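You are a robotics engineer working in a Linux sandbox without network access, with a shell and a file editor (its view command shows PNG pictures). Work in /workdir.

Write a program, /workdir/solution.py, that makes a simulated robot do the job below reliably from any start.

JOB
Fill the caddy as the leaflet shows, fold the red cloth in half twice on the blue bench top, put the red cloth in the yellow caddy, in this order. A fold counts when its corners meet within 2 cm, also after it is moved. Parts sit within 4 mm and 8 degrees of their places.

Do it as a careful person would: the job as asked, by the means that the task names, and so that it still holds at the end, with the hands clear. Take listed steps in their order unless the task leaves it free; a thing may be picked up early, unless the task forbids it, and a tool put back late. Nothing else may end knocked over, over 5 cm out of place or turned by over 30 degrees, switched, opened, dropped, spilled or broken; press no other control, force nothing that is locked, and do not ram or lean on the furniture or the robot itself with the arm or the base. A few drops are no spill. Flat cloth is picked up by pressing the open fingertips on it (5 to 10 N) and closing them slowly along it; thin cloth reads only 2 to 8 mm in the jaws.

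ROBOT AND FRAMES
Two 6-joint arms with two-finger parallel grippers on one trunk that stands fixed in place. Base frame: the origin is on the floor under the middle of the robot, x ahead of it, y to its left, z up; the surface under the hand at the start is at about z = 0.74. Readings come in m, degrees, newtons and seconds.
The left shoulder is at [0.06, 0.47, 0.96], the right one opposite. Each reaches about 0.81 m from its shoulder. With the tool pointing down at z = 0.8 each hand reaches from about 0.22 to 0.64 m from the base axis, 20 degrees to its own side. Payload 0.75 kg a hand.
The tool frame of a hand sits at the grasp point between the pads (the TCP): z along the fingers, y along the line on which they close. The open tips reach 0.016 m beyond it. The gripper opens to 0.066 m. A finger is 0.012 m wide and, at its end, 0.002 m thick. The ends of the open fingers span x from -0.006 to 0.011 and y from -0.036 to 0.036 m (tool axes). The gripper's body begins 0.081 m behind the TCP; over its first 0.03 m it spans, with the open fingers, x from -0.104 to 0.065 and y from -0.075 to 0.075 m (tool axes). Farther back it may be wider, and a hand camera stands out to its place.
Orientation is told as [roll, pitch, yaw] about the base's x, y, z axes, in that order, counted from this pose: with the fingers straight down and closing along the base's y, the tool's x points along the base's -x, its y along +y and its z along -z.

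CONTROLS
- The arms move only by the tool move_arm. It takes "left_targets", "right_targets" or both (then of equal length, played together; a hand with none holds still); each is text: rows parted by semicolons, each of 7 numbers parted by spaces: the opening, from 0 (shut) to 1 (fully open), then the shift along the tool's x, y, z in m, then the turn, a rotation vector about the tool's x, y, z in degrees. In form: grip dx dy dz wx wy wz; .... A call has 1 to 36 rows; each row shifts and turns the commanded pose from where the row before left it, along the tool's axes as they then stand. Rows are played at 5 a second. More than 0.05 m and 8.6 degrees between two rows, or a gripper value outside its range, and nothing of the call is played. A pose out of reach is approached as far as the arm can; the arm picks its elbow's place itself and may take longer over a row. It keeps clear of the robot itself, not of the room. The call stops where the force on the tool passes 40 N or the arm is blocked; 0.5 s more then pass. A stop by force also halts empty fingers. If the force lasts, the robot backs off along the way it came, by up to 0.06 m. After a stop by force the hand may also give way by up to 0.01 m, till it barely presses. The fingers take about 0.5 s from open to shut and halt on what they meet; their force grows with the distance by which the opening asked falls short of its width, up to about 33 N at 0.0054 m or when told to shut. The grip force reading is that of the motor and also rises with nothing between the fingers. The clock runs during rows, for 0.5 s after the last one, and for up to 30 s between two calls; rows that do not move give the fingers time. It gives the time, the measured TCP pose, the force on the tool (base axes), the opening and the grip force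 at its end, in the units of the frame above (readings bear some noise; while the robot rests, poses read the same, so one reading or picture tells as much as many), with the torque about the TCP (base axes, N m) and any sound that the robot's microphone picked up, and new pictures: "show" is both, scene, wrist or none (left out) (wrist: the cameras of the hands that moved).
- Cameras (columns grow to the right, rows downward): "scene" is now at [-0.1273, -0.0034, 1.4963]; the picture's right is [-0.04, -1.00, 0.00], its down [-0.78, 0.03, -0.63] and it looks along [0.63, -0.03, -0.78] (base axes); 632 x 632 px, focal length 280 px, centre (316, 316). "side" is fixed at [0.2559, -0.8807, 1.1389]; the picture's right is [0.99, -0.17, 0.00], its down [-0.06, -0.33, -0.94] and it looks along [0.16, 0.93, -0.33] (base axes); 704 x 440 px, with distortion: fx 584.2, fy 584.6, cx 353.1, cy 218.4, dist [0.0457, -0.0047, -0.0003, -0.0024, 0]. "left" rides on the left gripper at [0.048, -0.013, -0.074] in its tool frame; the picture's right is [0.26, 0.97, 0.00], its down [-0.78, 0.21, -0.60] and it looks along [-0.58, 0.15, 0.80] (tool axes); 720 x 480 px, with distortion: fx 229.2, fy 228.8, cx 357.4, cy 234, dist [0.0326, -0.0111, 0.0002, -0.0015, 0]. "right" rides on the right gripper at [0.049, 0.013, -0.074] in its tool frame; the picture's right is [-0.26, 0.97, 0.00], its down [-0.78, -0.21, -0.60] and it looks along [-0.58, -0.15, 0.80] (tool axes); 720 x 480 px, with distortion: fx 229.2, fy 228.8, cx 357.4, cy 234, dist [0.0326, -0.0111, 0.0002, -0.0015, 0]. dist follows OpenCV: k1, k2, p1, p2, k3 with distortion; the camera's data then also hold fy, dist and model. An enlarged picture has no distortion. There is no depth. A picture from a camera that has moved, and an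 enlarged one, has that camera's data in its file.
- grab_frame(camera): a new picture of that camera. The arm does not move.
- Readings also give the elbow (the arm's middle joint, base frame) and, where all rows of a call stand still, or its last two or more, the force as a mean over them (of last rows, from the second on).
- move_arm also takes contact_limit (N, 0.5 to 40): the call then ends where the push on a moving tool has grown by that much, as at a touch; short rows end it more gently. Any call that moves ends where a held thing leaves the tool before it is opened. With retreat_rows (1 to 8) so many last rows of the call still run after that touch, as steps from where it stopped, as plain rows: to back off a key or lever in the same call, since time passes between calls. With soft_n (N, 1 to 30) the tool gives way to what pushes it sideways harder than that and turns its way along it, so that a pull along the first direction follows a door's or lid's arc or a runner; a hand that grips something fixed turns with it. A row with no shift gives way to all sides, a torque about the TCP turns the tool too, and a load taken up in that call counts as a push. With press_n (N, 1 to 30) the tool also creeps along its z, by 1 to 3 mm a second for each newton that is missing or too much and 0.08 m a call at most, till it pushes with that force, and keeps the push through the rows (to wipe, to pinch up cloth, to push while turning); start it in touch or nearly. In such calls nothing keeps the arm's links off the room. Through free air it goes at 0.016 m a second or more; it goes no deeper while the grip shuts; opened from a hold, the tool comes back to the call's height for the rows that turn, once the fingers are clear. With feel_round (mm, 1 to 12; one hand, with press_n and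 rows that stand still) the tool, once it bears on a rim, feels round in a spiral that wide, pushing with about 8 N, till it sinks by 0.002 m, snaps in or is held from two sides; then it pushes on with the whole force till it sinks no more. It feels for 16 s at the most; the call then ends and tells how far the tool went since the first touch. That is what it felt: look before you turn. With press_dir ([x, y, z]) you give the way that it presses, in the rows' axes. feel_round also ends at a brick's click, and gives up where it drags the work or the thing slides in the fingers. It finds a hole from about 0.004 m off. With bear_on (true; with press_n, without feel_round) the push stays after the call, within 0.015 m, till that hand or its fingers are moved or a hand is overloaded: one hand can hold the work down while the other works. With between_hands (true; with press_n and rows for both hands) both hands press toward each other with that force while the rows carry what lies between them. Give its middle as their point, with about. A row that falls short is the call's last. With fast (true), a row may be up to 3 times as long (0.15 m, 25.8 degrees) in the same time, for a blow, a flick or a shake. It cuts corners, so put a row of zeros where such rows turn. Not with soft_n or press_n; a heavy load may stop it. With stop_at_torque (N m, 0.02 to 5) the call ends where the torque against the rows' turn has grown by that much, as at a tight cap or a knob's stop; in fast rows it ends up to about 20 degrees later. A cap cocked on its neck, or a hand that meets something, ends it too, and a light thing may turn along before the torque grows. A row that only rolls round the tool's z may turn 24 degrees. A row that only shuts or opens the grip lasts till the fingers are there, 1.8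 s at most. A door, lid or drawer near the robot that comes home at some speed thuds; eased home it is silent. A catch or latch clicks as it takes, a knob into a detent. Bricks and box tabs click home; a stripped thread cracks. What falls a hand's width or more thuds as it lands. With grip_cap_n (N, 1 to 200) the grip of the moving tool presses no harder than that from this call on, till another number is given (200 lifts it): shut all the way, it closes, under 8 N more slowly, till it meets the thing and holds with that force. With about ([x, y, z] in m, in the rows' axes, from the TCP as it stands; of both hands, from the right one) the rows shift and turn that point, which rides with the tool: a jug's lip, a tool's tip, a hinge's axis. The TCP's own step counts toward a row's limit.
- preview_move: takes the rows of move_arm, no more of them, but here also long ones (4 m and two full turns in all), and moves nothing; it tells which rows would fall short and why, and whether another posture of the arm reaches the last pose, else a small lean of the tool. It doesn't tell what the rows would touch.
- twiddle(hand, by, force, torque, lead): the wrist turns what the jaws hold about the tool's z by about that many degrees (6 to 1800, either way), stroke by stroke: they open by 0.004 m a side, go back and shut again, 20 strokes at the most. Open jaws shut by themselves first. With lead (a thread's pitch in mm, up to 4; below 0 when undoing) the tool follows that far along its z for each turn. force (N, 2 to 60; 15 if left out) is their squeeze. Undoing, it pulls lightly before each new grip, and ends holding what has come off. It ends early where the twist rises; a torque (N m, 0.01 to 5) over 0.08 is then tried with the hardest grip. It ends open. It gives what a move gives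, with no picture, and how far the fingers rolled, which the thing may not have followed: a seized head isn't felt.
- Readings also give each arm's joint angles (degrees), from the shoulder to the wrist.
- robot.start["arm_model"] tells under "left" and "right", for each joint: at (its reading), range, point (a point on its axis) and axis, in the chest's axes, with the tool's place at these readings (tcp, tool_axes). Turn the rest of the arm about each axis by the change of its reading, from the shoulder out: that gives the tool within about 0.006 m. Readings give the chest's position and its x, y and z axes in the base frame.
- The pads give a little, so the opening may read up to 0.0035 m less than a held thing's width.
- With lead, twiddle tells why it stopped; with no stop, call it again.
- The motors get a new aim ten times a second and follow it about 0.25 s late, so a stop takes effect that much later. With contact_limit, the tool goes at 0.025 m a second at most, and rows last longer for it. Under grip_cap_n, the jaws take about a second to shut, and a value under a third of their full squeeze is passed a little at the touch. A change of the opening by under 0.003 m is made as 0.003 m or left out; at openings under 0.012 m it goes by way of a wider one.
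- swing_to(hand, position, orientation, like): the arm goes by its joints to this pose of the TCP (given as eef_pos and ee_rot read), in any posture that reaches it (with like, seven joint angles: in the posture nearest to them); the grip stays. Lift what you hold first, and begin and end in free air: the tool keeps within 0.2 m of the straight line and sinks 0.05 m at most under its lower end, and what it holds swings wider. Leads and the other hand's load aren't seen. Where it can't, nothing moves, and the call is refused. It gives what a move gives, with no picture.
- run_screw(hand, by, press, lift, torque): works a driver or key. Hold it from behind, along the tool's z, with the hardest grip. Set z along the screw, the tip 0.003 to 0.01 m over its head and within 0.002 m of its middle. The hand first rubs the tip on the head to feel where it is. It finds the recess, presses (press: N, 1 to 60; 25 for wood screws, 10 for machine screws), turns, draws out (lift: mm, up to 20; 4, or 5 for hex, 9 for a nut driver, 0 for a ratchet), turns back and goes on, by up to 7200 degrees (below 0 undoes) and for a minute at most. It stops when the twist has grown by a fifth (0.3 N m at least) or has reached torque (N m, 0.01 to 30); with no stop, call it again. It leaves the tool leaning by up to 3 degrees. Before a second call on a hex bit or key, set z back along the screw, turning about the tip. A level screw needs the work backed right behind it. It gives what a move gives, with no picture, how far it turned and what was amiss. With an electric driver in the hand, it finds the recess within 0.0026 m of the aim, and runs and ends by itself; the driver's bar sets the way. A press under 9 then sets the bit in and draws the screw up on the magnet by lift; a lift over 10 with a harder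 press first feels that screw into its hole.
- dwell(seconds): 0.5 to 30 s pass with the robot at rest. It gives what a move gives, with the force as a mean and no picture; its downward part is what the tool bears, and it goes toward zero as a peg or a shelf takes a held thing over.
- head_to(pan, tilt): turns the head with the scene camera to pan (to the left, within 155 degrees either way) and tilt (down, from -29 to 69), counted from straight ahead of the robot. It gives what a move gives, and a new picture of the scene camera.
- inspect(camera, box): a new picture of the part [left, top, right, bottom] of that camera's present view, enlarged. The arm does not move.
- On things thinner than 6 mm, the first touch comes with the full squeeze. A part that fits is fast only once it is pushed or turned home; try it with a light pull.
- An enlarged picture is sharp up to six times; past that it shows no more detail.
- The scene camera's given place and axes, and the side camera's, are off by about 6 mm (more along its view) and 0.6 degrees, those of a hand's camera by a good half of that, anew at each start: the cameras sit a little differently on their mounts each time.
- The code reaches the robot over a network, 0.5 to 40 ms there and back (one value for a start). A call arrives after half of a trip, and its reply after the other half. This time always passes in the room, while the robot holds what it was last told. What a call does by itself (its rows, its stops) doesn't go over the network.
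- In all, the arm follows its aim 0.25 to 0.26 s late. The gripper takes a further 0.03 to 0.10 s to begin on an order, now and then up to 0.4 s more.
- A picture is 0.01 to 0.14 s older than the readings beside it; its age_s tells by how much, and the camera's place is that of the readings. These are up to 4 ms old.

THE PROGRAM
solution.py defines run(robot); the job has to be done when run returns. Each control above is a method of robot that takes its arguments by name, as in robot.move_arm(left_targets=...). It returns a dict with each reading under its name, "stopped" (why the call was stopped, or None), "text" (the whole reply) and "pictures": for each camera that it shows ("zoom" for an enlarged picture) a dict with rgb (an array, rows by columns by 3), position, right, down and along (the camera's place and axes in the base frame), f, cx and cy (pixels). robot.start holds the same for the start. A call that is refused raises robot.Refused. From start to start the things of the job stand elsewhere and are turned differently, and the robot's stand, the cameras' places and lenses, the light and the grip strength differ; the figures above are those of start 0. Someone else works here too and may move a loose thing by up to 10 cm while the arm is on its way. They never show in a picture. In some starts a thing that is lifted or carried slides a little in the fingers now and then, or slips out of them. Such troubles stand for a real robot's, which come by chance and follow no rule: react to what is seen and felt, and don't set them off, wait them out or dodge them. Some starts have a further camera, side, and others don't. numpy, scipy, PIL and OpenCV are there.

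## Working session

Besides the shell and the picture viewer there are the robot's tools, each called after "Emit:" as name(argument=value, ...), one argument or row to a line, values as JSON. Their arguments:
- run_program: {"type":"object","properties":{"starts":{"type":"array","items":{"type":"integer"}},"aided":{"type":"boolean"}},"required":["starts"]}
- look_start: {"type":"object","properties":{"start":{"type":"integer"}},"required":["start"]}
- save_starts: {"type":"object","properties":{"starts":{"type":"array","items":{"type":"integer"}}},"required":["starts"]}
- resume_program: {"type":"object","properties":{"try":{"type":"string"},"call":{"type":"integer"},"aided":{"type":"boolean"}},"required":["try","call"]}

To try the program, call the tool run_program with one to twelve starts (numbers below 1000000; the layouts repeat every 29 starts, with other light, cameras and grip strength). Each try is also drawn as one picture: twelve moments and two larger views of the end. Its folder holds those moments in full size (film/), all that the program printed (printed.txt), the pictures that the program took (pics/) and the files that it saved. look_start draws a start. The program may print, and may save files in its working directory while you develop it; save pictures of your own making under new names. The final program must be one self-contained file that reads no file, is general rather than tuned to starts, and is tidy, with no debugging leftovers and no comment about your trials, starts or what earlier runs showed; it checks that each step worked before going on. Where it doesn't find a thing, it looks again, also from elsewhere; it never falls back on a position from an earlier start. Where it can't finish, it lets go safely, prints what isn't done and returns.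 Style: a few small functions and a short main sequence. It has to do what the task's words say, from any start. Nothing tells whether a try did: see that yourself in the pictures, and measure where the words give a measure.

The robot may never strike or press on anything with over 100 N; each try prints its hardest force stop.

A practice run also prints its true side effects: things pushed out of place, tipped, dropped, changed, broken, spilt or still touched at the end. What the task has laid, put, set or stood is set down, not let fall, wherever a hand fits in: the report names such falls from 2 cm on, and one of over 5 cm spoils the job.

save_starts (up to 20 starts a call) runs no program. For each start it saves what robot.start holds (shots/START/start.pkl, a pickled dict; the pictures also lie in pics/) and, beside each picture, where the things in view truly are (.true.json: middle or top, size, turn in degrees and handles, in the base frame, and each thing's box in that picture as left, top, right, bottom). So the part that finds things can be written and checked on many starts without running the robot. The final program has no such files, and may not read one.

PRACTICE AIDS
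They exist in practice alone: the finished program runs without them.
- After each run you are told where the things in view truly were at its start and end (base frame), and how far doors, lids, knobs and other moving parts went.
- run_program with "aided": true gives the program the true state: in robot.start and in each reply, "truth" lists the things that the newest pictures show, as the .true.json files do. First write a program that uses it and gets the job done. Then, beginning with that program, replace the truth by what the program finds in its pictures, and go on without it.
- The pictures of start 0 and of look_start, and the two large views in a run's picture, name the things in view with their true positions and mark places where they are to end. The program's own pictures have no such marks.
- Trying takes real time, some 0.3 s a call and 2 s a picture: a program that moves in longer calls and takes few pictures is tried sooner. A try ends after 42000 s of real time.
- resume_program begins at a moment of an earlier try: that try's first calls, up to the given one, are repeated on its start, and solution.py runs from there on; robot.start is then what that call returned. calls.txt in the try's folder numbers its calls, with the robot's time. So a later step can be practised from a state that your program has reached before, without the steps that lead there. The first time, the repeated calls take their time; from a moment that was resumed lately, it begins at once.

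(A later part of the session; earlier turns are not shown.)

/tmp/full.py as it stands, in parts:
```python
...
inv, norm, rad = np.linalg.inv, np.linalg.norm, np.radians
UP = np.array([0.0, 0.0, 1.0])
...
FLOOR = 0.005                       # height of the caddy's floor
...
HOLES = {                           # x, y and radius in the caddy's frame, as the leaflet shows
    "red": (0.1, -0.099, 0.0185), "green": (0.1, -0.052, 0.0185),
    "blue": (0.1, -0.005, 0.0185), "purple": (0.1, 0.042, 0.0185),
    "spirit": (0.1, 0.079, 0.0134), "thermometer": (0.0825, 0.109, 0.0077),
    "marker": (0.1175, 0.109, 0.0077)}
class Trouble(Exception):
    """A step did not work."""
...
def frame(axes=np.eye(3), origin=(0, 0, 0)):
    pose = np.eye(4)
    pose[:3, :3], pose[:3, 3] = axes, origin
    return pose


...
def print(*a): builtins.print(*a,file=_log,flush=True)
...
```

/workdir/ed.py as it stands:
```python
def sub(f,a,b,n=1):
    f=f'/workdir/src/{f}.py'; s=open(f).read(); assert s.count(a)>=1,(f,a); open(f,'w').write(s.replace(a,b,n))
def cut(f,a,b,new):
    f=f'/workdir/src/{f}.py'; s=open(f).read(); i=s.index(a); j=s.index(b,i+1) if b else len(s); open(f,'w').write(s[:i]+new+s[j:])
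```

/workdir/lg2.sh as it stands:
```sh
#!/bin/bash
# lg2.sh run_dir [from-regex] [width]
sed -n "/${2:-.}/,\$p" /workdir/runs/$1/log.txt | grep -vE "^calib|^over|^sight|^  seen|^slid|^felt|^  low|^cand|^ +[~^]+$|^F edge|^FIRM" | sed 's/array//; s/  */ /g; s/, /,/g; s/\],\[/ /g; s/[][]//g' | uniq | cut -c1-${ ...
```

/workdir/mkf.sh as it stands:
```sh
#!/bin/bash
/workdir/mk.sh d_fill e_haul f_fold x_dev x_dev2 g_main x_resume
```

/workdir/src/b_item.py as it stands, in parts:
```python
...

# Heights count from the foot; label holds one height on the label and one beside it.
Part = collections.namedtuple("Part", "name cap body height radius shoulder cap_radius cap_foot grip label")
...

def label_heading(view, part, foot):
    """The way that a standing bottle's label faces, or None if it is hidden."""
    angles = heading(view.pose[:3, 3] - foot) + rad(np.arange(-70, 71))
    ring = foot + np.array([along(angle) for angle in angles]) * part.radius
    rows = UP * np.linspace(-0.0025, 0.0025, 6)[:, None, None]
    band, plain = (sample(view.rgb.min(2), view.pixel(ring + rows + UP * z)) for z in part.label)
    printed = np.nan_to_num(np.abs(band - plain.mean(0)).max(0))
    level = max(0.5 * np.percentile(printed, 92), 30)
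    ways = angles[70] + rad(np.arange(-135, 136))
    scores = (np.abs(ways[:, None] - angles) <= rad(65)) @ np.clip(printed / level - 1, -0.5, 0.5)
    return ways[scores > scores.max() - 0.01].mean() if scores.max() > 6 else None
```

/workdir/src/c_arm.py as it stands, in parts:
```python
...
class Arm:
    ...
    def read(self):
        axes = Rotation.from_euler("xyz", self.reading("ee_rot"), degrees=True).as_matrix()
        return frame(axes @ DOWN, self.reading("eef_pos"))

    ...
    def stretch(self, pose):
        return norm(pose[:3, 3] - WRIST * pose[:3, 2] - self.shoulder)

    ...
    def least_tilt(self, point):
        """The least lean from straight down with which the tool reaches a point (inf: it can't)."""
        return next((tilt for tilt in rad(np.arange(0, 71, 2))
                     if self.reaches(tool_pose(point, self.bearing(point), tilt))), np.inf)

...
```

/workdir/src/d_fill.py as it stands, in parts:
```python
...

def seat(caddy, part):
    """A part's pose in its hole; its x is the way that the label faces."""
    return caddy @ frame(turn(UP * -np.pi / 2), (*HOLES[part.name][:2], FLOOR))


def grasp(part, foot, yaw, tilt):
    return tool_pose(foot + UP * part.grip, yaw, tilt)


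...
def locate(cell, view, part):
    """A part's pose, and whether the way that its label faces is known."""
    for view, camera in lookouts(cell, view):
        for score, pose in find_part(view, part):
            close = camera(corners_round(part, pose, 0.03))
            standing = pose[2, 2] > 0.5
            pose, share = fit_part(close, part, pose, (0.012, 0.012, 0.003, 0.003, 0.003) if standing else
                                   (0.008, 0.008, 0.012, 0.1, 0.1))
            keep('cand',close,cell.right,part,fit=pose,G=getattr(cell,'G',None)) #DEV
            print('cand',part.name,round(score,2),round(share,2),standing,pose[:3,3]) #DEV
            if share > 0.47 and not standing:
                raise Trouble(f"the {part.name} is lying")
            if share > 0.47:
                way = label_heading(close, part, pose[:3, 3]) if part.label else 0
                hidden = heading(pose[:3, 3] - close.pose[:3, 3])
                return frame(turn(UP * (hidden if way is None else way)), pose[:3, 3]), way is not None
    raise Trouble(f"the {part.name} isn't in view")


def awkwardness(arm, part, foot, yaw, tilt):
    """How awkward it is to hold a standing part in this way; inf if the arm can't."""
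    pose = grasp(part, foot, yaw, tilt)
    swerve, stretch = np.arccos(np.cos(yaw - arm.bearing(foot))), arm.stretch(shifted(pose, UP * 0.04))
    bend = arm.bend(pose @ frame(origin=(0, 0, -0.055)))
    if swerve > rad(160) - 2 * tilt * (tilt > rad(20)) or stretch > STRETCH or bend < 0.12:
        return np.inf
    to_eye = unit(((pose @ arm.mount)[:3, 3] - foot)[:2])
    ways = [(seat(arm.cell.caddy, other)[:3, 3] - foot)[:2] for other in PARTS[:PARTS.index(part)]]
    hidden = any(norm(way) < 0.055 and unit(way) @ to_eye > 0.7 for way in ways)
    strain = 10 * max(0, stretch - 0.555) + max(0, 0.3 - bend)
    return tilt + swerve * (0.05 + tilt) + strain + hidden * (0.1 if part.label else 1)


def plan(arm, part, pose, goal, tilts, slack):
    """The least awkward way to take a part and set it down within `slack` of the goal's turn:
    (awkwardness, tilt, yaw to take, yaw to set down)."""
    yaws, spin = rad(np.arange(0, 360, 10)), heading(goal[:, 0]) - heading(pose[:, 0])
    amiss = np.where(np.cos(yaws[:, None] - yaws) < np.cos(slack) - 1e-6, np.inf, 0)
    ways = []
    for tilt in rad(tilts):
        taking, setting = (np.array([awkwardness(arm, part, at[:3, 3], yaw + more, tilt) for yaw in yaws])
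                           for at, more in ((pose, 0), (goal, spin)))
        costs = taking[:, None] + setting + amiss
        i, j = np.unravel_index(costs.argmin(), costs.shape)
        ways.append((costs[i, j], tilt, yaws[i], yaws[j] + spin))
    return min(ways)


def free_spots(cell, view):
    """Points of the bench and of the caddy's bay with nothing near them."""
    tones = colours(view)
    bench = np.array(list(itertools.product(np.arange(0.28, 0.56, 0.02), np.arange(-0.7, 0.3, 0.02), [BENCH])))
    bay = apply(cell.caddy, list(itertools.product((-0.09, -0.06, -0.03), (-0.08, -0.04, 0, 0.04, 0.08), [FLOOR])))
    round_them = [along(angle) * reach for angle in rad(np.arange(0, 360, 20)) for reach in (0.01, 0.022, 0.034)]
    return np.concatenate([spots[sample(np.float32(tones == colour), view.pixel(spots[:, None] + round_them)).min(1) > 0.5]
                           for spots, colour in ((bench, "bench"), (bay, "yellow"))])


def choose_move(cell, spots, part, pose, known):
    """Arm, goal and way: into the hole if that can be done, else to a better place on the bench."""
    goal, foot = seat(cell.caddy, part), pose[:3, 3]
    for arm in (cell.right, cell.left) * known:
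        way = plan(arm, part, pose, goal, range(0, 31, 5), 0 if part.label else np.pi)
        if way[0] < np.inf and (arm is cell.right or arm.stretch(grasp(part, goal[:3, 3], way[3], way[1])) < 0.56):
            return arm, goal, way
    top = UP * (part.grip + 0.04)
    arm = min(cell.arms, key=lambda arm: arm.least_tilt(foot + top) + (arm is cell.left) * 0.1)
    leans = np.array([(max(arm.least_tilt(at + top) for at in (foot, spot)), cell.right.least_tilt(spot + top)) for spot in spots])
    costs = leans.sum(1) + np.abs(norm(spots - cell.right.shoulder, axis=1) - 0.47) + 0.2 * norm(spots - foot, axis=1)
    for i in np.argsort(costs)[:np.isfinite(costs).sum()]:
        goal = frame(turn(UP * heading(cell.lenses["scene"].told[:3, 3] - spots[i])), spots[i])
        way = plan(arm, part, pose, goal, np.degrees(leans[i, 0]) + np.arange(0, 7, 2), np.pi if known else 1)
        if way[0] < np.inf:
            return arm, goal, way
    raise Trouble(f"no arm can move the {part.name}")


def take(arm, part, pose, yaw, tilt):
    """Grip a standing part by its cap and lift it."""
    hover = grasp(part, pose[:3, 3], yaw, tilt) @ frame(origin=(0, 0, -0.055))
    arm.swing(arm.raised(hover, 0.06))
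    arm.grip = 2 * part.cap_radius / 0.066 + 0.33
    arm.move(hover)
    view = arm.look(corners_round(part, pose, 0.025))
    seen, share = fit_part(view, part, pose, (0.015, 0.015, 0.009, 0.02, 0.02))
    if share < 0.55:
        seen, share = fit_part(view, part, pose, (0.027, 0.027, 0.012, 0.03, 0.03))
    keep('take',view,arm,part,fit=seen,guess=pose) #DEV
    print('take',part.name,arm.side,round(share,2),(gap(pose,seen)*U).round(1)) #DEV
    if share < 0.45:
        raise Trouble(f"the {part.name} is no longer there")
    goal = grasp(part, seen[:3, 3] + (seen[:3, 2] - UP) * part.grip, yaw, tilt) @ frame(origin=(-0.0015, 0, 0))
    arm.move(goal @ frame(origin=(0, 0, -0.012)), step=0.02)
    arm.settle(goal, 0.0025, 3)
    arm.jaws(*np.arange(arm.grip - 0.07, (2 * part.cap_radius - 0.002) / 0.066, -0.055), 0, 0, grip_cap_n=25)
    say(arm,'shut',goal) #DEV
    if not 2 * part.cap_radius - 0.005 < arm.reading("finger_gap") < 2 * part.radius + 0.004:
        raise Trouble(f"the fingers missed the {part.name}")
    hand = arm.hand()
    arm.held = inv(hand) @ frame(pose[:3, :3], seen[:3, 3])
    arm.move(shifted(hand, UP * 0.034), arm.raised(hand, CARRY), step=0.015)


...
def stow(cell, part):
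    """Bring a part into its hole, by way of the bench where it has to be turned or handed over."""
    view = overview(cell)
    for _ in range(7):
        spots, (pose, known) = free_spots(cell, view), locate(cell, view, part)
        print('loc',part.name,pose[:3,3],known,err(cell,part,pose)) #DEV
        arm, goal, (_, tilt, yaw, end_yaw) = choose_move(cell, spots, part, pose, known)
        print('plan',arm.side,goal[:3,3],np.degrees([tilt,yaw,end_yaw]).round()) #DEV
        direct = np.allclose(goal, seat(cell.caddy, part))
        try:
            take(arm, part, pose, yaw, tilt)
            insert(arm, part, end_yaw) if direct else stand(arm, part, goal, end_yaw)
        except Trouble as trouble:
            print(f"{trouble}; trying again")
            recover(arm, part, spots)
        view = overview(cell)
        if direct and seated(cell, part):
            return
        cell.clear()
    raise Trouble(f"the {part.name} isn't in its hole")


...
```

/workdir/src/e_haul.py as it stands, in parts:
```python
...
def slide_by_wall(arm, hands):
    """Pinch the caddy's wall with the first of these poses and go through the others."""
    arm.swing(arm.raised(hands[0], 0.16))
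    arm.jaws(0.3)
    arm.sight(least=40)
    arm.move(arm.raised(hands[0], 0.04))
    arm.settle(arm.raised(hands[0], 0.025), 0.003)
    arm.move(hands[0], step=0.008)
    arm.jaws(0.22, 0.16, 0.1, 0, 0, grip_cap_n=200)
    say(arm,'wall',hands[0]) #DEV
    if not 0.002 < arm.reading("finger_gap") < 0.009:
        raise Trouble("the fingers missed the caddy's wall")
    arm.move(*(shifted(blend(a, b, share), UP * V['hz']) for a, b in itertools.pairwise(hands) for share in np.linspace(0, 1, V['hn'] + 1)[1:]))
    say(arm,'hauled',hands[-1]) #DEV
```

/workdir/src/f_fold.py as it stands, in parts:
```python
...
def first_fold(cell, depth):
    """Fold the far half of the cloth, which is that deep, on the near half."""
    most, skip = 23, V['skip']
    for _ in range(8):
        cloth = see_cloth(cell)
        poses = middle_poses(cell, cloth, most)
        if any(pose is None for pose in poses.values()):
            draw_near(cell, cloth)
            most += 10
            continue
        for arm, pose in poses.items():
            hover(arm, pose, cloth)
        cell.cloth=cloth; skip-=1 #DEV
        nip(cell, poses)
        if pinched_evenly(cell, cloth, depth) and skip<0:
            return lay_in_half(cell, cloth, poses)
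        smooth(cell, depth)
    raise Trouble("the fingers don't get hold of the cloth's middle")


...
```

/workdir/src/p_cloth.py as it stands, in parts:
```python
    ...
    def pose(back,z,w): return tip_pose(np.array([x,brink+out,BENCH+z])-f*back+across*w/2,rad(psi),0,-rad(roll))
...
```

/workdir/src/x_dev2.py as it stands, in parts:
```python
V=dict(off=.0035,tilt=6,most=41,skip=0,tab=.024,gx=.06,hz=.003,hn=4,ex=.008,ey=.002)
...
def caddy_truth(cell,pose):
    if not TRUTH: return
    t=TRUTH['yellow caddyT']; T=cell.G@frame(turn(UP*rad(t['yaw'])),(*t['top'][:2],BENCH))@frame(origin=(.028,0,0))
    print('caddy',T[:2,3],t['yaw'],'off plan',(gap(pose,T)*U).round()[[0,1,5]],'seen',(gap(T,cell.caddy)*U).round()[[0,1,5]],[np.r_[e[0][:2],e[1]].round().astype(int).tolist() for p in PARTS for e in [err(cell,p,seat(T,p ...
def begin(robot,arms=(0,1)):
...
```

```bash
cd /workdir; ./lg2.sh 093_start67 | grep -v ^wall
```

```text
JOB 0 088_start67 {'file': 'fold','do': 'overview(cell); h=cell.caddy; haul(cell,BERTH); haul(cell,h)','V': {'hz': -0.001,'hn': 6}}
haul 1.1 11 -0.043 0.122 0.029 -180. 0.  0.539 -0.385 142
hauled r t 650.9  0.497 -0.511 0.768 -0.6 -4.2 -0.5 -0.4 -0.2 1.7 F 15.0,-3.2,-4.7 gap 0.006 32.8
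caddy  0.51 -0.382 154.0 off plan -29. 3. 12. seen -0. 1. -0. 0,-2,0 0,-1,0 0,0,-2 -1,0,-6 0,-1,-140 0,-2,-42 0,-1,-43
haul 0.86 30 -0.037 -0.122 0.029 0. 0.  0.4 -0.16 0
hauled r t 707.0  0.361 -0.285 0.767 -1.8 -3.4 -1.5 -0.6 0.3 2.2 F -8.7,-9.9,4.5 gap 0.0104 33.0
caddy  0.336 -0.16  27.0 off plan -64. -0. 27. seen -0. -0. 0. 2,0,-28 1,-1,-12 -1,0,2 -1,0,3 2,0,159 2,0,-56 2,-1,-57
haul 3.22 10 -0.037 -0.122 0.029 0. 0.  0.4 -0.16 0
hauled r t 735.0  0.362 -0.287 0.767 -0.7 -4.9 -1.8 -0.5 0.6 1.6 F -11.6,-11.2,5.4 gap 0.0061 33.5
caddy  0.37 -0.16 13.0 off plan -30. 0. 13. seen  1. -0. -0. -2,1,-28 0,0,-12 -2,2,2 -1,1,3 0,0,155 -1,0,-57 -1,0,-58
haul 0.39 4 -0.043 0.122 0.029 -180. 0.  0.4 -0.16 0
hauled r t 755.9  0.353 -0.037 0.769 -4.6 1.4 -0.3 0. 0.4 0.3 F -11.9,-12.3,-1.6 gap 0.0037 33.0
caddy  0.398 -0.158 0.0 off plan -2. 2. 0. seen 0. 0. 0. -1,-1,-29 0,-1,-8 -1,0,1 -2,0,2 1,-1,154 0,-1,-56 2,0,-57
haul 1.14 24 -0.037 0.122 0.029 0. 0.  0.539 -0.384 142
hauled r t 804.7  0.494 -0.503 0.77   0.7 0.7 0.9 -0.1 -0. -2.2 F -10.7,2.5,-0.9 gap 0.0051 32.8
caddy  0.561 -0.395 132.0 off plan  22. -11. -10. seen -0. 1. -0. 1,-1,-29 0,0,-6 -1,-1,9 -1,0,10 1,0,154 0,0,-56 1,0,-57
haul 0.23 10 -0.128 -0.074 0.032 -90. 30.  0.491 -0.358 179
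hauled r t 833.0  0.621 -0.289 0.773  0.4 -3.4 0.6 0. 0.9 -2.1 F 11.8,0.5,-6.0 gap 0.0049 32.9
caddy  0.482 -0.343 171.0 off plan -9. 14. -8. seen -0. 0. -0. 1,-2,-22 0,-1,2 1,-1,19 0,-1,23 1,-1,160 2,1,-52 1,-2,-53
haul 0.04 4 -0.043 0.122 0.029 -180. 0.  0.491 -0.358 179
hauled r t 853.0  0.532 -0.481 0.767  0.2 -0.2 -2.4 -0. 0.4 -1.6 F -15.3,0.6,1.6 gap 0.0037 32.7
caddy  0.498 -0.357 176.0 off plan  7. 1. -3. seen  1. -1. 0. 0,-1,-23 1,0,2 0,0,20 0,0,24 1,-1,159 0,1,-52 0,-1,-53
```

```bash
cd /workdir && cp src/d_fill.py src_old/d_fill_labels.py && cp src/b_item.py src_old/b_item_labels.py && python3 - <<'E'
from ed import *
cut('b_item','\n\ndef label_heading',None,'\n')
cut('b_item','# Heights count','PALETTE','''Part = collections.namedtuple("Part", "name cap body height radius shoulder cap_radius cap_foot grip")
BOTTLE = (0.085, 0.0177, 0.06, 0.0135, 0.07, 0.087)
PEN = (0.125, 0.0067, 0.1, 0.0077, 0.1, 0.114)
PARTS = [*(Part(colour, colour, "white", *BOTTLE) for colour in ("purple", "blue", "green", "red")),
         Part("spirit", "black", "black", 0.089, 0.0124, 0.062, 0.0095, 0.072, 0.089),
         Part("thermometer", "orange", "grey", *PEN), Part("marker", "black", "black", *PEN)]

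''')
f='d_fill'
cut(f,'def seat(','def grasp','''def seat(caddy, part):
    """A part's pose in its hole."""
    return caddy @ frame(origin=(*HOLES[part.name][:2], FLOOR))


''')
sub(f,'"""A part\'s pose, and whether the way that its label faces is known."""','"""The pose of a standing part."""')
cut(f,'                way = label_heading','    raise Trouble(f"the {part.name} isn\'t in view")','                return frame(origin=pose[:3, 3])\n')
sub(f,'hidden * (0.1 if part.label else 1)','hidden')
cut(f,'def plan(','def free_spots','''def plan(arm, part, start, goal, tilts):
    """The least awkward way to move a part between two points: (awkwardness, tilt, yaw to take, yaw to set down)."""
    yaws, ways = rad(np.arange(0, 360, 10)), []
    for tilt in rad(tilts):
        costs = np.array([[awkwardness(arm, part, foot, yaw, tilt) for yaw in yaws] for foot in (start, goal)])
        ways.append((costs.min(1).sum(), tilt, *yaws[costs.argmin(1)]))
    return min(ways)


''')
cut(f,'def choose_move','def take(','''def choose_move(cell, spots, part, foot):
    """Arm, goal and way: into the hole if that can be done, else to a better place on the bench."""
    goal = seat(cell.caddy, part)
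    for arm in (cell.right, cell.left):
        way = plan(arm, part, foot, goal[:3, 3], range(0, 31, 5))
        if way[0] < np.inf and (arm is cell.right or arm.stretch(grasp(part, goal[:3, 3], way[3], way[1])) < 0.56):
            return arm, goal, way
    top = UP * (part.grip + 0.04)
    arm = min(cell.arms, key=lambda arm: arm.least_tilt(foot + top) + (arm is cell.left) * 0.1)
    leans = np.array([(max(arm.least_tilt(at + top) for at in (foot, spot)), cell.right.least_tilt(spot + top)) for spot in spots])
    costs = leans.sum(1) + np.abs(norm(spots - cell.right.shoulder, axis=1) - 0.47) + 0.2 * norm(spots - foot, axis=1)
    for i in np.argsort(costs)[:np.isfinite(costs).sum()]:
        way = plan(arm, part, foot, spots[i], np.degrees(leans[i, 0]) + np.arange(0, 7, 2))
        if way[0] < np.inf:
            return arm, frame(origin=spots[i]), way
    raise Trouble(f"no arm can move the {part.name}")


''')
sub(f,'spots, (pose, known) = free_spots','spots, pose = free_spots')
sub(f,'pose[:3,3],known,','pose[:3,3],')
sub(f,'choose_move(cell, spots, part, pose, known)','choose_move(cell, spots, part, pose[:3, 3])')
sub(f,'where it has to be turned or handed over','where no one grip reaches both places')
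sub('e_haul',"UP * V['hz']) for a, b in itertools.pairwise(hands) for share in np.linspace(0, 1, V['hn'] + 1)[1:]))","UP * 0.004) for a, b in itertools.pairwise(hands) for share in (1 / 3, 2 / 3, 1)))")
sub('e_haul','for _ in range(7):','for _ in range(8):')
sub('e_haul','"""Pinch the caddy\'s wall with the first of these poses and go through the others."""','"""Pinch the caddy\'s wall with the first of these poses and go slowly through the others, bearing some weight."""')
sub('x_dev2',"np.r_[e[0][:2],e[1]].round()","np.r_[e[0],e[2]].round()")
E
./mkf.sh; cat > sm.py <<'E'
# sm.py run: one summary per try
import sys,glob,re
for d in sorted(glob.glob(f'runs/{sys.argv[1]}_*'),key=lambda d:int(d.split('start')[1])):
    L=open(d+'/log.txt').read().split('\n'); k=int(d.split('start')[1]); o=[]; last=None; hauls=0
    for l in L:
        if l.startswith('C '): last=l
        S=lambda: re.search(r' S (\d+)',last)[1]
        if l.startswith('stood'): o.append('~'+l.split()[1][:2])
        elif l.startswith('SAVE fill'): o.append('FILL@%d'%float(l.split()[2]))
        elif l.startswith('Q '): o.append('Q'+'/'.join(re.findall(r'=(-?\d+)',l)))
        elif l.startswith('SAVE fold1'): o.append('f1:'+'/'.join(re.search(r'pairs (\d+) (\d+)',last).groups()))
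        elif l.startswith('F fold2'): o.append('d'+re.search(r' d (\[.*?\])',l)[1].replace(' ',''))
        elif l.startswith('SAVE fold '): o.append('f2:'+S())
        elif l.startswith('haul '): o.append('h')
        elif l.startswith('brink') and 'f2' in ''.join(o): o.append('turn:'+S())
        elif l.startswith(('C hang','C laid','C in')): o.append(l.split()[1]+':'+S())
        elif l.startswith('C bay'): o.append('bay:'+S()+re.search(r"'inF', (\[.*?\])",l.split("'inF', ")[0]+"'inF', "+'[0]')[1][:0])
        elif l.startswith('STOP'): o.append('{'+l[5:45]+'}')
        elif 'trying again' in l: o.append('<'+l.split(';')[0][4:50]+'>')
        elif l.startswith(('Stopped','The job')): o.append(l.split('. Not')[0][:70])
    print(k,'L%d'%(k%29),re.sub(r'( h)+',lambda m:' %dh'%(len(m[0])//2),' '.join(o)))
E
python3 sm.py 088
```

```text
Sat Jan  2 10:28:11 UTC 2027
59 L1 ~pu ~th <fingers missed the thermometer> Stopped, because the thermometer is lying
64 L6 <hole for the blue isn't in sight> ~bl ~re ~th <marker is no longer there> <marker is no longer there> <marker is no longer there> <marker is no longer there> <marker is no longer there> <marker is no longer there> <marker is no longer there> Stopped, because the marker isn't in its 1hole
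67 L9 ~gr ~re ~ma FILL@489 Q-5/6 f1:11/11 d[5,2] f2:13 1h <caddy isn't where it was> 1h <caddy isn't where it was> 1h <caddy isn't where it was> 1h <caddy isn't where it was> 1h <caddy isn't where it was> 1h <caddy isn't where it was> 1h <caddy isn't where it was> Stopped, because the caddy doesn't slide to its place
```

Emit:
run_program(
  starts=[58,59,60,61,63,64,65,66,68,71,75,78],
  aided=true,
)

```text
start 58: the program ran to its end; ended at 772 s after 675 calls; force stops 1, the hardest at 45 N; side effects: none; picture: runs/094_start58/film.png
truly, at the start (base frame, m): red capped bottle middle [0.466, -0.406, 0.782], turned 95.0 degrees; green capped bottle middle [0.276, -0.023, 0.782], turned 20.0 degrees; blue capped bottle middle [0.278, -0.134, 0.782], turned -75.0 degrees; purple capped bottle middle [0.255, -0.233, 0.782], turned -173.0 degrees; small spirit bottle middle [0.432, -0.023, 0.785], turned -126.0 degrees; thermometer case middle [0.602, 0.0, 0.807], turned -98.0 degrees; black labelling marker middle [0.609, 0.048, 0.807], turned -98.0 degrees; red cloth middle [0.384, 0.258, 0.741], its own corners [[0.206, 0.435, 0.741], [0.256, 0.056, 0.742], [0.553, 0.086, 0.741], [0.503, 0.465, 0.741]], 100% lying open; blue bench top top [0.56, 0.105, 0.74], turned -90.0 degrees; yellow caddy top [0.455, -0.172, 0.745], turned -90.0 degrees; yellow caddy middle [0.455, -0.2, 0.757], turned -90.0 degrees; pen stand middle [0.606, 0.024, 0.755], turned -98.0 degrees
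truly, at the end (base frame, m): red capped bottle middle [0.372, -0.314, 0.787], turned 119.0 degrees; green capped bottle middle [0.418, -0.311, 0.787], turned -6.0 degrees; blue capped bottle middle [0.466, -0.308, 0.787], turned -111.0 degrees; purple capped bottle middle [0.513, -0.304, 0.787], turned 162.0 degrees; small spirit bottle middle [0.55, -0.3, 0.789], turned -110.0 degrees; thermometer case middle [0.579, -0.28, 0.807], turned 173.0 degrees; black labelling marker middle [0.581, -0.315, 0.808], turned -164.0 degrees; red cloth middle [0.465, -0.171, 0.752], its own corners [[0.538, -0.088, 0.749], [0.536, -0.119, 0.746], [0.551, -0.088, 0.746], [0.531, -0.086, 0.748]], 28% lying open; blue bench top top [0.56, 0.105, 0.74], turned -90.0 degrees; yellow caddy top [0.461, -0.179, 0.745], turned -86.0 degrees; blue cool pack middle [0.31, -0.905, 0.748], turned -6.0 degrees

start 59: the program ran to its end; ended at 278 s after 279 calls; force stops 1, the hardest at 40 N; side effects: none; picture: runs/094_start59/film.png
truly, at the start (base frame, m): red capped bottle middle [0.308, -0.314, 0.782], turned -110.0 degrees; green capped bottle middle [0.263, -0.097, 0.782], turned -115.0 degrees; blue capped bottle middle [0.271, -0.213, 0.782], turned -103.0 degrees; purple capped bottle middle [0.295, -0.425, 0.782], turned 11.0 degrees; small spirit bottle middle [0.258, -0.034, 0.785], turned 154.0 degrees; thermometer case middle [0.597, 0.004, 0.807], turned -104.0 degrees; black labelling marker middle [0.609, 0.05, 0.807], turned -104.0 degrees; red cloth middle [0.398, 0.266, 0.741], its own corners [[0.214, 0.437, 0.741], [0.277, 0.059, 0.742], [0.573, 0.1, 0.741], [0.509, 0.477, 0.741]], 100% lying open; blue bench top top [0.56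, 0.105, 0.74], turned -90.0 degrees; yellow caddy top [0.537, -0.219, 0.745], turned -163.0 degrees; pen stand middle [0.603, 0.027, 0.755], turned -104.0 degrees; yellow caddy middle [0.51, -0.227, 0.757], turned -163.0 degrees
truly, at the end (base frame, m): red capped bottle middle [0.386, -0.163, 0.787], turned -106.0 degrees; green capped bottle middle [0.4, -0.207, 0.787], turned -132.0 degrees; blue capped bottle middle [0.414, -0.252, 0.787], turned -121.0 degrees; purple capped bottle middle [0.428, -0.298, 0.787], turned 21.0 degrees; small spirit bottle middle [0.438, -0.332, 0.789], turned 118.0 degrees; thermometer case middle [0.31, -0.078, 0.748], turned 26.0 degrees; black labelling marker middle [0.609, 0.05, 0.807], turned -104.0 degrees; red cloth middle [0.398, 0.266, 0.741], its own corners [[0.214, 0.437, 0.741], [0.277, 0.059, 0.742], [0.573, 0.1, 0.741], [0.509, 0.477, 0.741]], 100% lying open; blue bench top top [0.56, 0.105, 0.74], turned -90.0 degrees; yellow caddy top [0.537, -0.219, 0.745], turned -163.0 degrees; blue cool pack middle [0.31, -0.905, 0.748], turned -6.0 degrees

start 60: the program ran to its end; ended at 691 s after 610 calls; force stops 0; side effects: none; picture: runs/094_start60/film.png
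truly, at the start (base frame, m): red capped bottle middle [0.282, -0.304, 0.782], turned -56.0 degrees; green capped bottle middle [0.397, -0.052, 0.782], turned 5.0 degrees; blue capped bottle middle [0.316, -0.368, 0.782], turned 23.0 degrees; purple capped bottle middle [0.464, -0.014, 0.782], turned 4.0 degrees; small spirit bottle middle [0.246, -0.028, 0.785], turned -48.0 degrees; thermometer case middle [0.563, -0.085, 0.807], turned -83.0 degrees; black labelling marker middle [0.558, -0.037, 0.807], turned -83.0 degrees; red cloth middle [0.399, 0.239, 0.741], its own corners [[0.241, 0.434, 0.741], [0.25, 0.052, 0.742], [0.549, 0.05, 0.741], [0.539, 0.432, 0.741]], 100% lying open; blue bench top top [0.56, 0.105, 0.74], turned -90.0 degrees; yellow caddy top [0.516, -0.311, 0.745], turned 104.0 degrees; yellow caddy middle [0.509, -0.284, 0.757], turned 104.0 degrees; pen stand middle [0.561, -0.061, 0.755], turned -83.0 degrees
truly, at the end (base frame, m): red capped bottle middle [0.598, -0.171, 0.787], turned -16.0 degrees; green capped bottle middle [0.551, -0.179, 0.787], turned 30.0 degrees; blue capped bottle middle [0.504, -0.185, 0.787], turned 80.0 degrees; purple capped bottle middle [0.458, -0.193, 0.787], turned -21.0 degrees; small spirit bottle middle [0.422, -0.2, 0.789], turned -84.0 degrees; thermometer case middle [0.394, -0.223, 0.807], turned -98.0 degrees; black labelling marker middle [0.389, -0.189, 0.808], turned -90.0 degrees; red cloth middle [0.501, -0.327, 0.752], its own corners [[0.443, -0.41, 0.746], [0.426, -0.402, 0.746], [0.418, -0.407, 0.747], [0.44, -0.384, 0.749]], 27% lying open; blue bench top top [0.56, 0.105, 0.74], turned -90.0 degrees; yellow caddy top [0.521, -0.313, 0.745], turned 100.0 degrees; blue cool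 pack middle [0.31, -0.905, 0.748], turned -6.0 degrees

start 61: the program ran to its end; ended at 378 s after 403 calls; force stops 0; side effects: none; picture: runs/094_start61/film.png
truly, at the start (base frame, m): red capped bottle middle [0.372, -0.017, 0.782], turned 168.0 degrees; green capped bottle middle [0.303, -0.345, 0.782], turned -119.0 degrees; blue capped bottle middle [0.289, -0.28, 0.782], turned -164.0 degrees; purple capped bottle middle [0.263, -0.203, 0.782], turned 40.0 degrees; small spirit bottle middle [0.327, -0.192, 0.785], turned 102.0 degrees; thermometer case middle [0.637, 0.043, 0.807], turned -56.0 degrees; black labelling marker middle [0.61, 0.083, 0.807], turned -56.0 degrees; red cloth middle [0.385, 0.236, 0.741], its own corners [[0.221, 0.427, 0.741], [0.241, 0.045, 0.742], [0.539, 0.051, 0.741], [0.52, 0.432, 0.741]], 100% lying open; blue bench top top [0.56, 0.105, 0.74], turned -90.0 degrees; yellow caddy top [0.55, -0.272, 0.745], turned 125.0 degrees; yellow caddy middle [0.534, -0.249, 0.757], turned 125.0 degrees; pen stand middle [0.624, 0.063, 0.755], turned -56.0 degrees
truly, at the end (base frame, m): red capped bottle middle [0.556, -0.109, 0.787], turned 112.0 degrees; green capped bottle middle [0.518, -0.139, 0.787], turned -147.0 degrees; blue capped bottle middle [0.481, -0.163, 0.787], turned 157.0 degrees; purple capped bottle middle [0.442, -0.19, 0.787], turned 29.0 degrees; small spirit bottle middle [0.411, -0.213, 0.789], turned 95.0 degrees; thermometer case middle [0.396, -0.244, 0.807], turned -111.0 degrees; black labelling marker middle [0.608, 0.079, 0.808], turned -59.0 degrees; red cloth middle [0.385, 0.236, 0.741], its own corners [[0.221, 0.427, 0.741], [0.241, 0.045, 0.742],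 [0.539, 0.051, 0.741], [0.52, 0.432, 0.741]], 100% lying open; blue bench top top [0.56, 0.105, 0.74], turned -90.0 degrees; yellow caddy top [0.55, -0.272, 0.745], turned 125.0 degrees; blue cool pack middle [0.31, -0.905, 0.748], turned -6.0 degrees

start 63: the program ran to its end; ended at 489 s after 473 calls; force stops 0; side effects: none; picture: runs/094_start63/film.png
truly, at the start (base frame, m): red capped bottle middle [0.425, -0.064, 0.782], turned -15.0 degrees; green capped bottle middle [0.255, -0.274, 0.782], turned 129.0 degrees; blue capped bottle middle [0.324, -0.402, 0.782], turned 24.0 degrees; purple capped bottle middle [0.341, -0.031, 0.782], turned 10.0 degrees; small spirit bottle middle [0.258, -0.141, 0.785], turned -146.0 degrees; thermometer case middle [0.545, -0.059, 0.807], turned -55.0 degrees; black labelling marker middle [0.518, -0.02, 0.807], turned -55.0 degrees; red cloth middle [0.401, 0.272, 0.741], its own corners [[0.262, 0.482, 0.741], [0.234, 0.1, 0.742], [0.531, 0.069, 0.741], [0.559, 0.45, 0.741]], 100% lying open; blue bench top top [0.56, 0.105, 0.74], turned -90.0 degrees; yellow caddy top [0.507, -0.285, 0.745], turned 81.0 degrees; yellow caddy middle [0.511, -0.257, 0.757], turned 81.0 degrees; pen stand middle [0.531, -0.039, 0.755], turned -55.0 degrees
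truly, at the end (base frame, m): red capped bottle middle [0.588, -0.299, 0.787], turned -42.0 degrees; green capped bottle middle [0.579, -0.167, 0.787], turned 139.0 degrees; blue capped bottle middle [0.532, -0.159, 0.787], turned 74.0 degrees; purple capped bottle middle [0.485, -0.152, 0.787], turned -11.0 degrees; small spirit bottle middle [0.258, -0.141, 0.785], turned -146.0 degrees; thermometer case middle [0.545, -0.059, 0.807], turned -55.0 degrees; black labelling marker middle [0.518, -0.02, 0.807], turned -55.0 degrees; red cloth middle [0.401, 0.272, 0.741], its own corners [[0.262, 0.482, 0.741], [0.234, 0.1, 0.742], [0.531, 0.069, 0.741], [0.559, 0.45, 0.741]], 100% lying open; blue bench top top [0.56, 0.105, 0.74], turned -90.0 degrees; yellow caddy top [0.507, -0.285, 0.745], turned 81.0 degrees; blue cool pack middle [0.31, -0.905, 0.748], turned -6.0 degrees

start 64: the program ran to its end; ended at 690 s after 633 calls; force stops 0; side effects: none; picture: runs/094_start64/film.png
truly, at the start (base frame, m): red capped bottle middle [0.347, -0.332, 0.782], turned 48.0 degrees; green capped bottle middle [0.399, -0.254, 0.782], turned -22.0 degrees; blue capped bottle middle [0.354, -0.482, 0.782], turned -89.0 degrees; purple capped bottle middle [0.318, -0.593, 0.782], turned -29.0 degrees; small spirit bottle middle [0.311, -0.209, 0.785], turned -120.0 degrees; thermometer case middle [0.661, -0.174, 0.807], turned -106.0 degrees; black labelling marker middle [0.674, -0.128, 0.807], turned -106.0 degrees; red cloth middle [0.455, 0.02, 0.741], its own corners [[0.285, 0.205, 0.741], [0.318, -0.176, 0.742], [0.616, -0.159, 0.741], [0.583, 0.221, 0.741]], 100% lying open; blue bench top top [0.61, -0.095, 0.74], turned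 -90.0 degrees; yellow caddy top [0.574, -0.518, 0.745], turned 119.0 degrees; pen stand middle [0.667, -0.151, 0.755], turned -106.0 degrees; yellow caddy middle [0.56, -0.494, 0.757], turned 119.0 degrees
truly, at the end (base frame, m): red capped bottle middle [0.611, -0.367, 0.787], turned 8.0 degrees; green capped bottle middle [0.568, -0.387, 0.787], turned -73.0 degrees; blue capped bottle middle [0.525, -0.408, 0.787], turned -101.0 degrees; purple capped bottle middle [0.483, -0.428, 0.787], turned -3.0 degrees; small spirit bottle middle [0.45, -0.444, 0.789], turned -167.0 degrees; thermometer case middle [0.43, -0.473, 0.807], turned -144.0 degrees; black labelling marker middle [0.415, -0.441, 0.807], turned -173.0 degrees; red cloth middle [0.576, -0.524, 0.755], its own corners [[0.547, -0.635, 0.751], [0.547, -0.624, 0.746], [0.532, -0.623, 0.748], [0.546, -0.627, 0.749]], 26% lying open; blue bench top top [0.61, -0.095, 0.74], turned -90.0 degrees; yellow caddy top [0.577, -0.525, 0.745], turned 116.0 degrees

start 65: the program ran to its end; ended at 653 s after 608 calls; force stops 0; side effects: none; picture: runs/094_start65/film.png
truly, at the start (base frame, m): red capped bottle middle [0.364, -0.163, 0.782], turned 6.0 degrees; green capped bottle middle [0.26, -0.416, 0.782], turned 12.0 degrees; blue capped bottle middle [0.33, -0.567, 0.782], turned -50.0 degrees; purple capped bottle middle [0.254, -0.258, 0.782], turned 51.0 degrees; small spirit bottle middle [0.254, -0.187, 0.785], turned 55.0 degrees; thermometer case middle [0.611, -0.166, 0.807], turned -106.0 degrees; black labelling marker middle [0.625, -0.12, 0.807], turned -106.0 degrees; red cloth middle [0.384, 0.06, 0.741], its own corners [[0.226, 0.256, 0.741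], [0.234, -0.127, 0.742], [0.533, -0.13, 0.741], [0.525, 0.252, 0.741]], 100% lying open; blue bench top top [0.56, -0.045, 0.74], turned -90.0 degrees; yellow caddy top [0.455, -0.322, 0.745], turned -90.0 degrees; yellow caddy middle [0.455, -0.35, 0.757], turned -90.0 degrees; pen stand middle [0.618, -0.143, 0.755], turned -106.0 degrees; leaflet middle [0.754, 0.155, 0.873], turned -92.0 degrees
truly, at the end (base frame, m): red capped bottle middle [0.364, -0.463, 0.787], turned -40.0 degrees; green capped bottle middle [0.41, -0.461, 0.787], turned 5.0 degrees; blue capped bottle middle [0.459, -0.459, 0.787], turned -32.0 degrees; purple capped bottle middle [0.505, -0.456, 0.787], turned 3.0 degrees; small spirit bottle middle [0.542, -0.453, 0.789], turned -42.0 degrees; thermometer case middle [0.571, -0.435, 0.807], turned -143.0 degrees; black labelling marker middle [0.572, -0.47, 0.808], turned -114.0 degrees; red cloth middle [0.466, -0.33, 0.752], its own corners [[0.541, -0.245, 0.751], [0.534, -0.253, 0.746], [0.546, -0.251, 0.747], [0.535, -0.244, 0.75]], 27% lying open; blue bench top top [0.56, -0.045, 0.74], turned -90.0 degrees; yellow caddy top [0.456, -0.33, 0.745], turned -87.0 degrees; yellow caddy middle [0.458, -0.358, 0.757], turned -87.0 degrees

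start 66: the program ran to its end; ended at 365 s after 385 calls; force stops 0; side effects: none; picture: runs/094_start66/film.png
truly, at the start (base frame, m): red capped bottle middle [0.301, -0.214, 0.782], turned -134.0 degrees; green capped bottle middle [0.348, 0.022, 0.782], turned -23.0 degrees; blue capped bottle middle [0.331, -0.366, 0.782], turned 43.0 degrees; purple capped bottle middle [0.292, -0.295, 0.782], turned -166.0 degrees; small spirit bottle middle [0.321, -0.09, 0.785], turned 96.0 degrees; thermometer case middle [0.649, 0.074, 0.807], turned -92.0 degrees; black labelling marker middle [0.65, 0.122, 0.807], turned -92.0 degrees; red cloth middle [0.459, 0.298, 0.741], its own corners [[0.291, 0.485, 0.741], [0.32, 0.103, 0.742], [0.618, 0.117, 0.741], [0.589, 0.498, 0.741]], 100% lying open; blue bench top top [0.61, 0.155, 0.74], turned -90.0 degrees; yellow caddy top [0.575, -0.189, 0.745], turned -130.0 degrees; yellow caddy middle [0.557, -0.21, 0.757], turned -130.0 degrees
truly, at the end (base frame, m): red capped bottle middle [0.416, -0.223, 0.787], turned -154.0 degrees; green capped bottle middle [0.452, -0.253, 0.787], turned -49.0 degrees; blue capped bottle middle [0.489, -0.283, 0.787], turned 43.0 degrees; purple capped bottle middle [0.525, -0.315, 0.787], turned 174.0 degrees; small spirit bottle middle [0.552, -0.336, 0.789], turned 55.0 degrees; thermometer case middle [0.57, -0.398, 0.748], turned -104.0 degrees; black labelling marker middle [0.65, 0.122, 0.808], turned -91.0 degrees; red cloth middle [0.459, 0.298, 0.741], its own corners [[0.291, 0.485, 0.741], [0.32, 0.103, 0.742], [0.618, 0.117, 0.741], [0.589, 0.498, 0.741]], 100% lying open; blue bench top top [0.61, 0.155, 0.74], turned -90.0 degrees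; yellow caddy top [0.575, -0.189, 0.745], turned -130.0 degrees; yellow caddy middle [0.557, -0.21, 0.757], turned -130.0 degrees

start 68: the program ran to its end; ended at 251 s after 245 calls; force stops 0; side effects: none; picture: runs/094_start68/film.png
truly, at the start (base frame, m): red capped bottle middle [0.289, -0.432, 0.782], turned -123.0 degrees; green capped bottle middle [0.248, -0.049, 0.782], turned 91.0 degrees; blue capped bottle middle [0.25, -0.113, 0.782], turned 57.0 degrees; purple capped bottle middle [0.268, -0.302, 0.782], turned 114.0 degrees; small spirit bottle middle [0.303, -0.028, 0.785], turned 63.0 degrees; thermometer case middle [0.599, -0.004, 0.807], turned -94.0 degrees; black labelling marker middle [0.602, 0.044, 0.807], turned -94.0 degrees; red cloth middle [0.41, 0.204, 0.741], its own corners [[0.246, 0.395, 0.741], [0.266, 0.012, 0.742], [0.565, 0.019, 0.741], [0.545, 0.401, 0.741]], 100% lying open; blue bench top top [0.56, 0.105, 0.74], turned -90.0 degrees; yellow caddy top [0.455, -0.172, 0.745], turned -90.0 degrees; yellow caddy middle [0.455, -0.2, 0.757], turned -90.0 degrees; pen stand middle [0.601, 0.02, 0.755], turned -94.0 degrees
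truly, at the end (base frame, m): red capped bottle middle [0.357, -0.299, 0.787], turned -103.0 degrees; green capped bottle middle [0.403, -0.3, 0.787], turned 51.0 degrees; blue capped bottle middle [0.45, -0.301, 0.787], turned 17.0 degrees; purple capped bottle middle [0.498, -0.299, 0.787], turned 94.0 degrees; small spirit bottle middle [0.534, -0.299, 0.789], turned 64.0 degrees; thermometer case middle [0.296, -0.086, 0.748], turned -50.0 degrees; black labelling marker middle [0.602, 0.045, 0.807], turned -95.0 degrees; red cloth middle [0.41, 0.204, 0.741], its own corners [[0.246, 0.395, 0.741], [0.266, 0.012, 0.742], [0.565, 0.019, 0.741], [0.545, 0.401, 0.741]], 100% lying open; blue bench top top [0.56, 0.105, 0.74], turned -90.0 degrees; yellow caddy top [0.455, -0.172, 0.745], turned -90.0 degrees; blue cool pack middle [0.31, -0.905, 0.748], turned -6.0 degrees

start 71: the program ran to its end; ended at 293 s after 266 calls; force stops 0; side effects: none; picture: runs/094_start71/film.png
truly, at the start (base frame, m): red capped bottle middle [0.283, -0.189, 0.782], turned -89.0 degrees; green capped bottle middle [0.312, -0.008, 0.782], turned -150.0 degrees; blue capped bottle middle [0.361, -0.354, 0.782], turned -113.0 degrees; purple capped bottle middle [0.32, -0.129, 0.782], turned 176.0 degrees; small spirit bottle middle [0.489, 0.02, 0.785], turned 104.0 degrees; thermometer case middle [0.65, 0.046, 0.807], turned -92.0 degrees; black labelling marker middle [0.651, 0.094, 0.807], turned -92.0 degrees; red cloth middle [0.447, 0.284, 0.741], its own corners [[0.285, 0.476, 0.741], [0.302, 0.094, 0.742], [0.6, 0.098, 0.741], [0.583, 0.479, 0.741]], 100% lying open; blue bench top top [0.61, 0.155, 0.74], turned -90.0 degrees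; yellow caddy top [0.505, -0.122, 0.745], turned -90.0 degrees; yellow caddy middle [0.505, -0.15, 0.757], turned -90.0 degrees; pen stand middle [0.651, 0.07, 0.755], turned -92.0 degrees
truly, at the end (base frame, m): red capped bottle middle [0.406, -0.25, 0.787], turned -109.0 degrees; green capped bottle middle [0.453, -0.249, 0.787], turned 180.0 degrees; blue capped bottle middle [0.499, -0.25, 0.787], turned -103.0 degrees; purple capped bottle middle [0.547, -0.25, 0.787], turned 145.0 degrees; small spirit bottle middle [0.482, 0.025, 0.785], turned 113.0 degrees; thermometer case middle [0.649, 0.047, 0.807], turned -90.0 degrees; black labelling marker middle [0.656, 0.099, 0.808], turned -80.0 degrees; red cloth middle [0.447, 0.284, 0.741], its own corners [[0.285, 0.476, 0.741], [0.302, 0.094, 0.742], [0.6, 0.098, 0.741], [0.583, 0.479, 0.741]], 100% lying open; blue bench top top [0.61, 0.155, 0.74], turned -90.0 degrees; yellow caddy top [0.505, -0.122, 0.745], turned -90.0 degrees; blue cool pack middle [0.36, -0.855, 0.748], turned -6.0 degrees

start 75: the program ran to its end; ended at 499 s after 508 calls; force stops 1, the hardest at 40 N; side effects: none; picture: runs/094_start75/film.png
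truly, at the start (base frame, m): red capped bottle middle [0.284, -0.278, 0.782], turned 172.0 degrees; green capped bottle middle [0.231, 0.011, 0.782], turned -156.0 degrees; blue capped bottle middle [0.329, -0.41, 0.782], turned 44.0 degrees; purple capped bottle middle [0.265, -0.171, 0.782], turned 130.0 degrees; small spirit bottle middle [0.48, -0.023, 0.785], turned 166.0 degrees; thermometer case middle [0.608, 0.017, 0.807], turned -90.0 degrees; black labelling marker middle [0.608, 0.065, 0.807], turned -90.0 degrees; red cloth middle [0.415, 0.232, 0.741], its own corners [[0.245, 0.417, 0.741], [0.277, 0.036, 0.742], [0.576, 0.052, 0.741], [0.544, 0.433, 0.741]], 100% lying open; blue bench top top [0.56, 0.105, 0.74], turned -90.0 degrees; yellow caddy top [0.455, -0.172, 0.745], turned -90.0 degrees; yellow caddy middle [0.455, -0.2, 0.757], turned -90.0 degrees; pen stand middle [0.608, 0.041, 0.755], turned -90.0 degrees
truly, at the end (base frame, m): red capped bottle middle [0.356, -0.301, 0.787], turned 163.0 degrees; green capped bottle middle [0.403, -0.301, 0.787], turned 164.0 degrees; blue capped bottle middle [0.45, -0.301, 0.787], turned 54.0 degrees; purple capped bottle middle [0.496, -0.299, 0.787], turned 99.0 degrees; small spirit bottle middle [0.534, -0.3, 0.789], turned 92.0 degrees; thermometer case middle [0.564, -0.283, 0.807], turned 173.0 degrees; black labelling marker middle [0.613, 0.068, 0.808], turned -79.0 degrees; red cloth middle [0.415, 0.232, 0.741], its own corners [[0.245, 0.417, 0.741], [0.277, 0.036, 0.742], [0.576, 0.052, 0.741], [0.544, 0.433, 0.741]], 100% lying open; blue bench top top [0.56, 0.105, 0.74], turned -90.0 degrees; yellow caddy top [0.455, -0.172, 0.745], turned -90.0 degrees; blue cool pack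 middle [0.31, -0.905, 0.748], turned -6.0 degrees

start 78: the program ran to its end; ended at 308 s after 322 calls; force stops 0; side effects: none; picture: runs/094_start78/film.png
truly, at the start (base frame, m): red capped bottle middle [0.25, -0.37, 0.782], turned -162.0 degrees; green capped bottle middle [0.357, -0.086, 0.782], turned -113.0 degrees; blue capped bottle middle [0.317, -0.362, 0.782], turned -67.0 degrees; purple capped bottle middle [0.346, -0.226, 0.782], turned -123.0 degrees; small spirit bottle middle [0.342, -0.148, 0.785], turned -35.0 degrees; thermometer case middle [0.61, -0.069, 0.807], turned -84.0 degrees; black labelling marker middle [0.606, -0.021, 0.807], turned -84.0 degrees; red cloth middle [0.397, 0.171, 0.741], its own corners [[0.242, 0.369, 0.741], [0.245, -0.014, 0.742], [0.543, -0.02, 0.741], [0.541, 0.361, 0.741]], 100% lying open; blue bench top top [0.56, 0.055, 0.74], turned -90.0 degrees; yellow caddy top [0.567, -0.257, 0.745], turned 178.0 degrees; yellow caddy middle [0.539, -0.256, 0.757], turned 178.0 degrees; pen stand middle [0.608, -0.045, 0.755], turned -84.0 degrees
truly, at the end (base frame, m): red capped bottle middle [0.443, -0.153, 0.787], turned -152.0 degrees; green capped bottle middle [0.441, -0.198, 0.788], turned -126.0 degrees; blue capped bottle middle [0.438, -0.248, 0.788], turned -58.0 degrees; purple capped bottle middle [0.437, -0.294, 0.787], turned -132.0 degrees; small spirit bottle middle [0.435, -0.331, 0.789], turned -63.0 degrees; thermometer case middle [0.452, -0.361, 0.807], turned -103.0 degrees; black labelling marker middle [0.39, -0.214, 0.772], turned 26.0 degrees; red cloth middle [0.397, 0.171, 0.741], its own corners [[0.242, 0.369, 0.741], [0.245, -0.014,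 0.742], [0.543, -0.02, 0.741], [0.541, 0.361, 0.741]], 100% lying open; blue bench top top [0.56, 0.055, 0.74], turned -90.0 degrees; yellow caddy top [0.567, -0.257, 0.745], turned 178.0 degrees; yellow caddy middle [0.539, -0.256, 0.757], turned 178.0 degrees
```

```bash
cd /workdir; python3 sm.py 094
```

```text
58 L0 ~th ~ma FILL@366 {377.7 stopped in row 5 (left 1hand): the } <ped in row 5 (left 1hand): the force on the too> Q1/-5 f1:16/41 d[19,9] f2:43 2h turn:46 1hang:41 laid:43 in:34 bay:34 2h bay:34 The job is done.
59 L1 {139.0 stopped in row 2 (right 1hand): the} <ped in row 2 (right 1hand): the force on the to> ~re ~th Stopped, because the thermometer is lying
60 L2 FILL@297 Q1/-3 f1:16/11 d[-8,16] f2:35 2h turn:37 1hang:42 laid:39 in:32 bay:32 2h bay:32 The job is done.
61 L3 ~th Stopped, because the marker is lying
63 L5 <hole for the red isn't in sight> ~re <hole for the red isn't in sight> ~re <hole for the red isn't in sight> ~re <hole for the red isn't in sight> ~re <hole for the red isn't in sight> ~re <hole for the red isn't in sight> ~re <hole for the red isn't in sight> ~re Stopped, because the red isn't in its 1hole
64 L6 ~th ~ma FILL@367 Q9/-6 f1:13/14 d[5,-1] f2:13 1h turn:14 1hang:20 laid:18 in:17 bay:17 2h bay:19 The job is done.
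65 L7 FILL@323 Q-1/1 f1:17/11 d[4,1] f2:13 1h turn:13 1hang:25 laid:24 in:13 bay:13 1h bay:13 The job is done.
66 L8 ~th <thermometer doesn't go into its 1hole> {361.2 stopped in row 1 (right 1hand): the} Stopped, because stopped in row 1 (right 1hand): the 1held thing left th
68 L10 ~th Stopped, because the thermometer is lying
71 L13 {171.6 stopped in row 5 (right 1hand): the} <ped in row 5 (right 1hand): the 1held thing left> <fingers missed the thermometer> <fingers missed the thermometer> <fingers missed the thermometer> <fingers missed the thermometer> <fingers missed the thermometer> <fingers missed the thermometer> <fingers missed the thermometer> Stopped, because the thermometer isn't in its 1hole
75 L17 <spirit doesn't go into its 1hole> ~sp {328.9 stopped in row 3 (left 1hand): the } <ped in row 3 (left 1hand): the force on the too> ~th {378.2 stopped in row 5 (right 1hand): the} <ped in row 5 (right 1hand): the 1held thing left> <hole for the thermometer isn't in sight> ~th Stopped, because the marker is lying
78 L20 ~th ~ma Stopped, because the marker is lying
```

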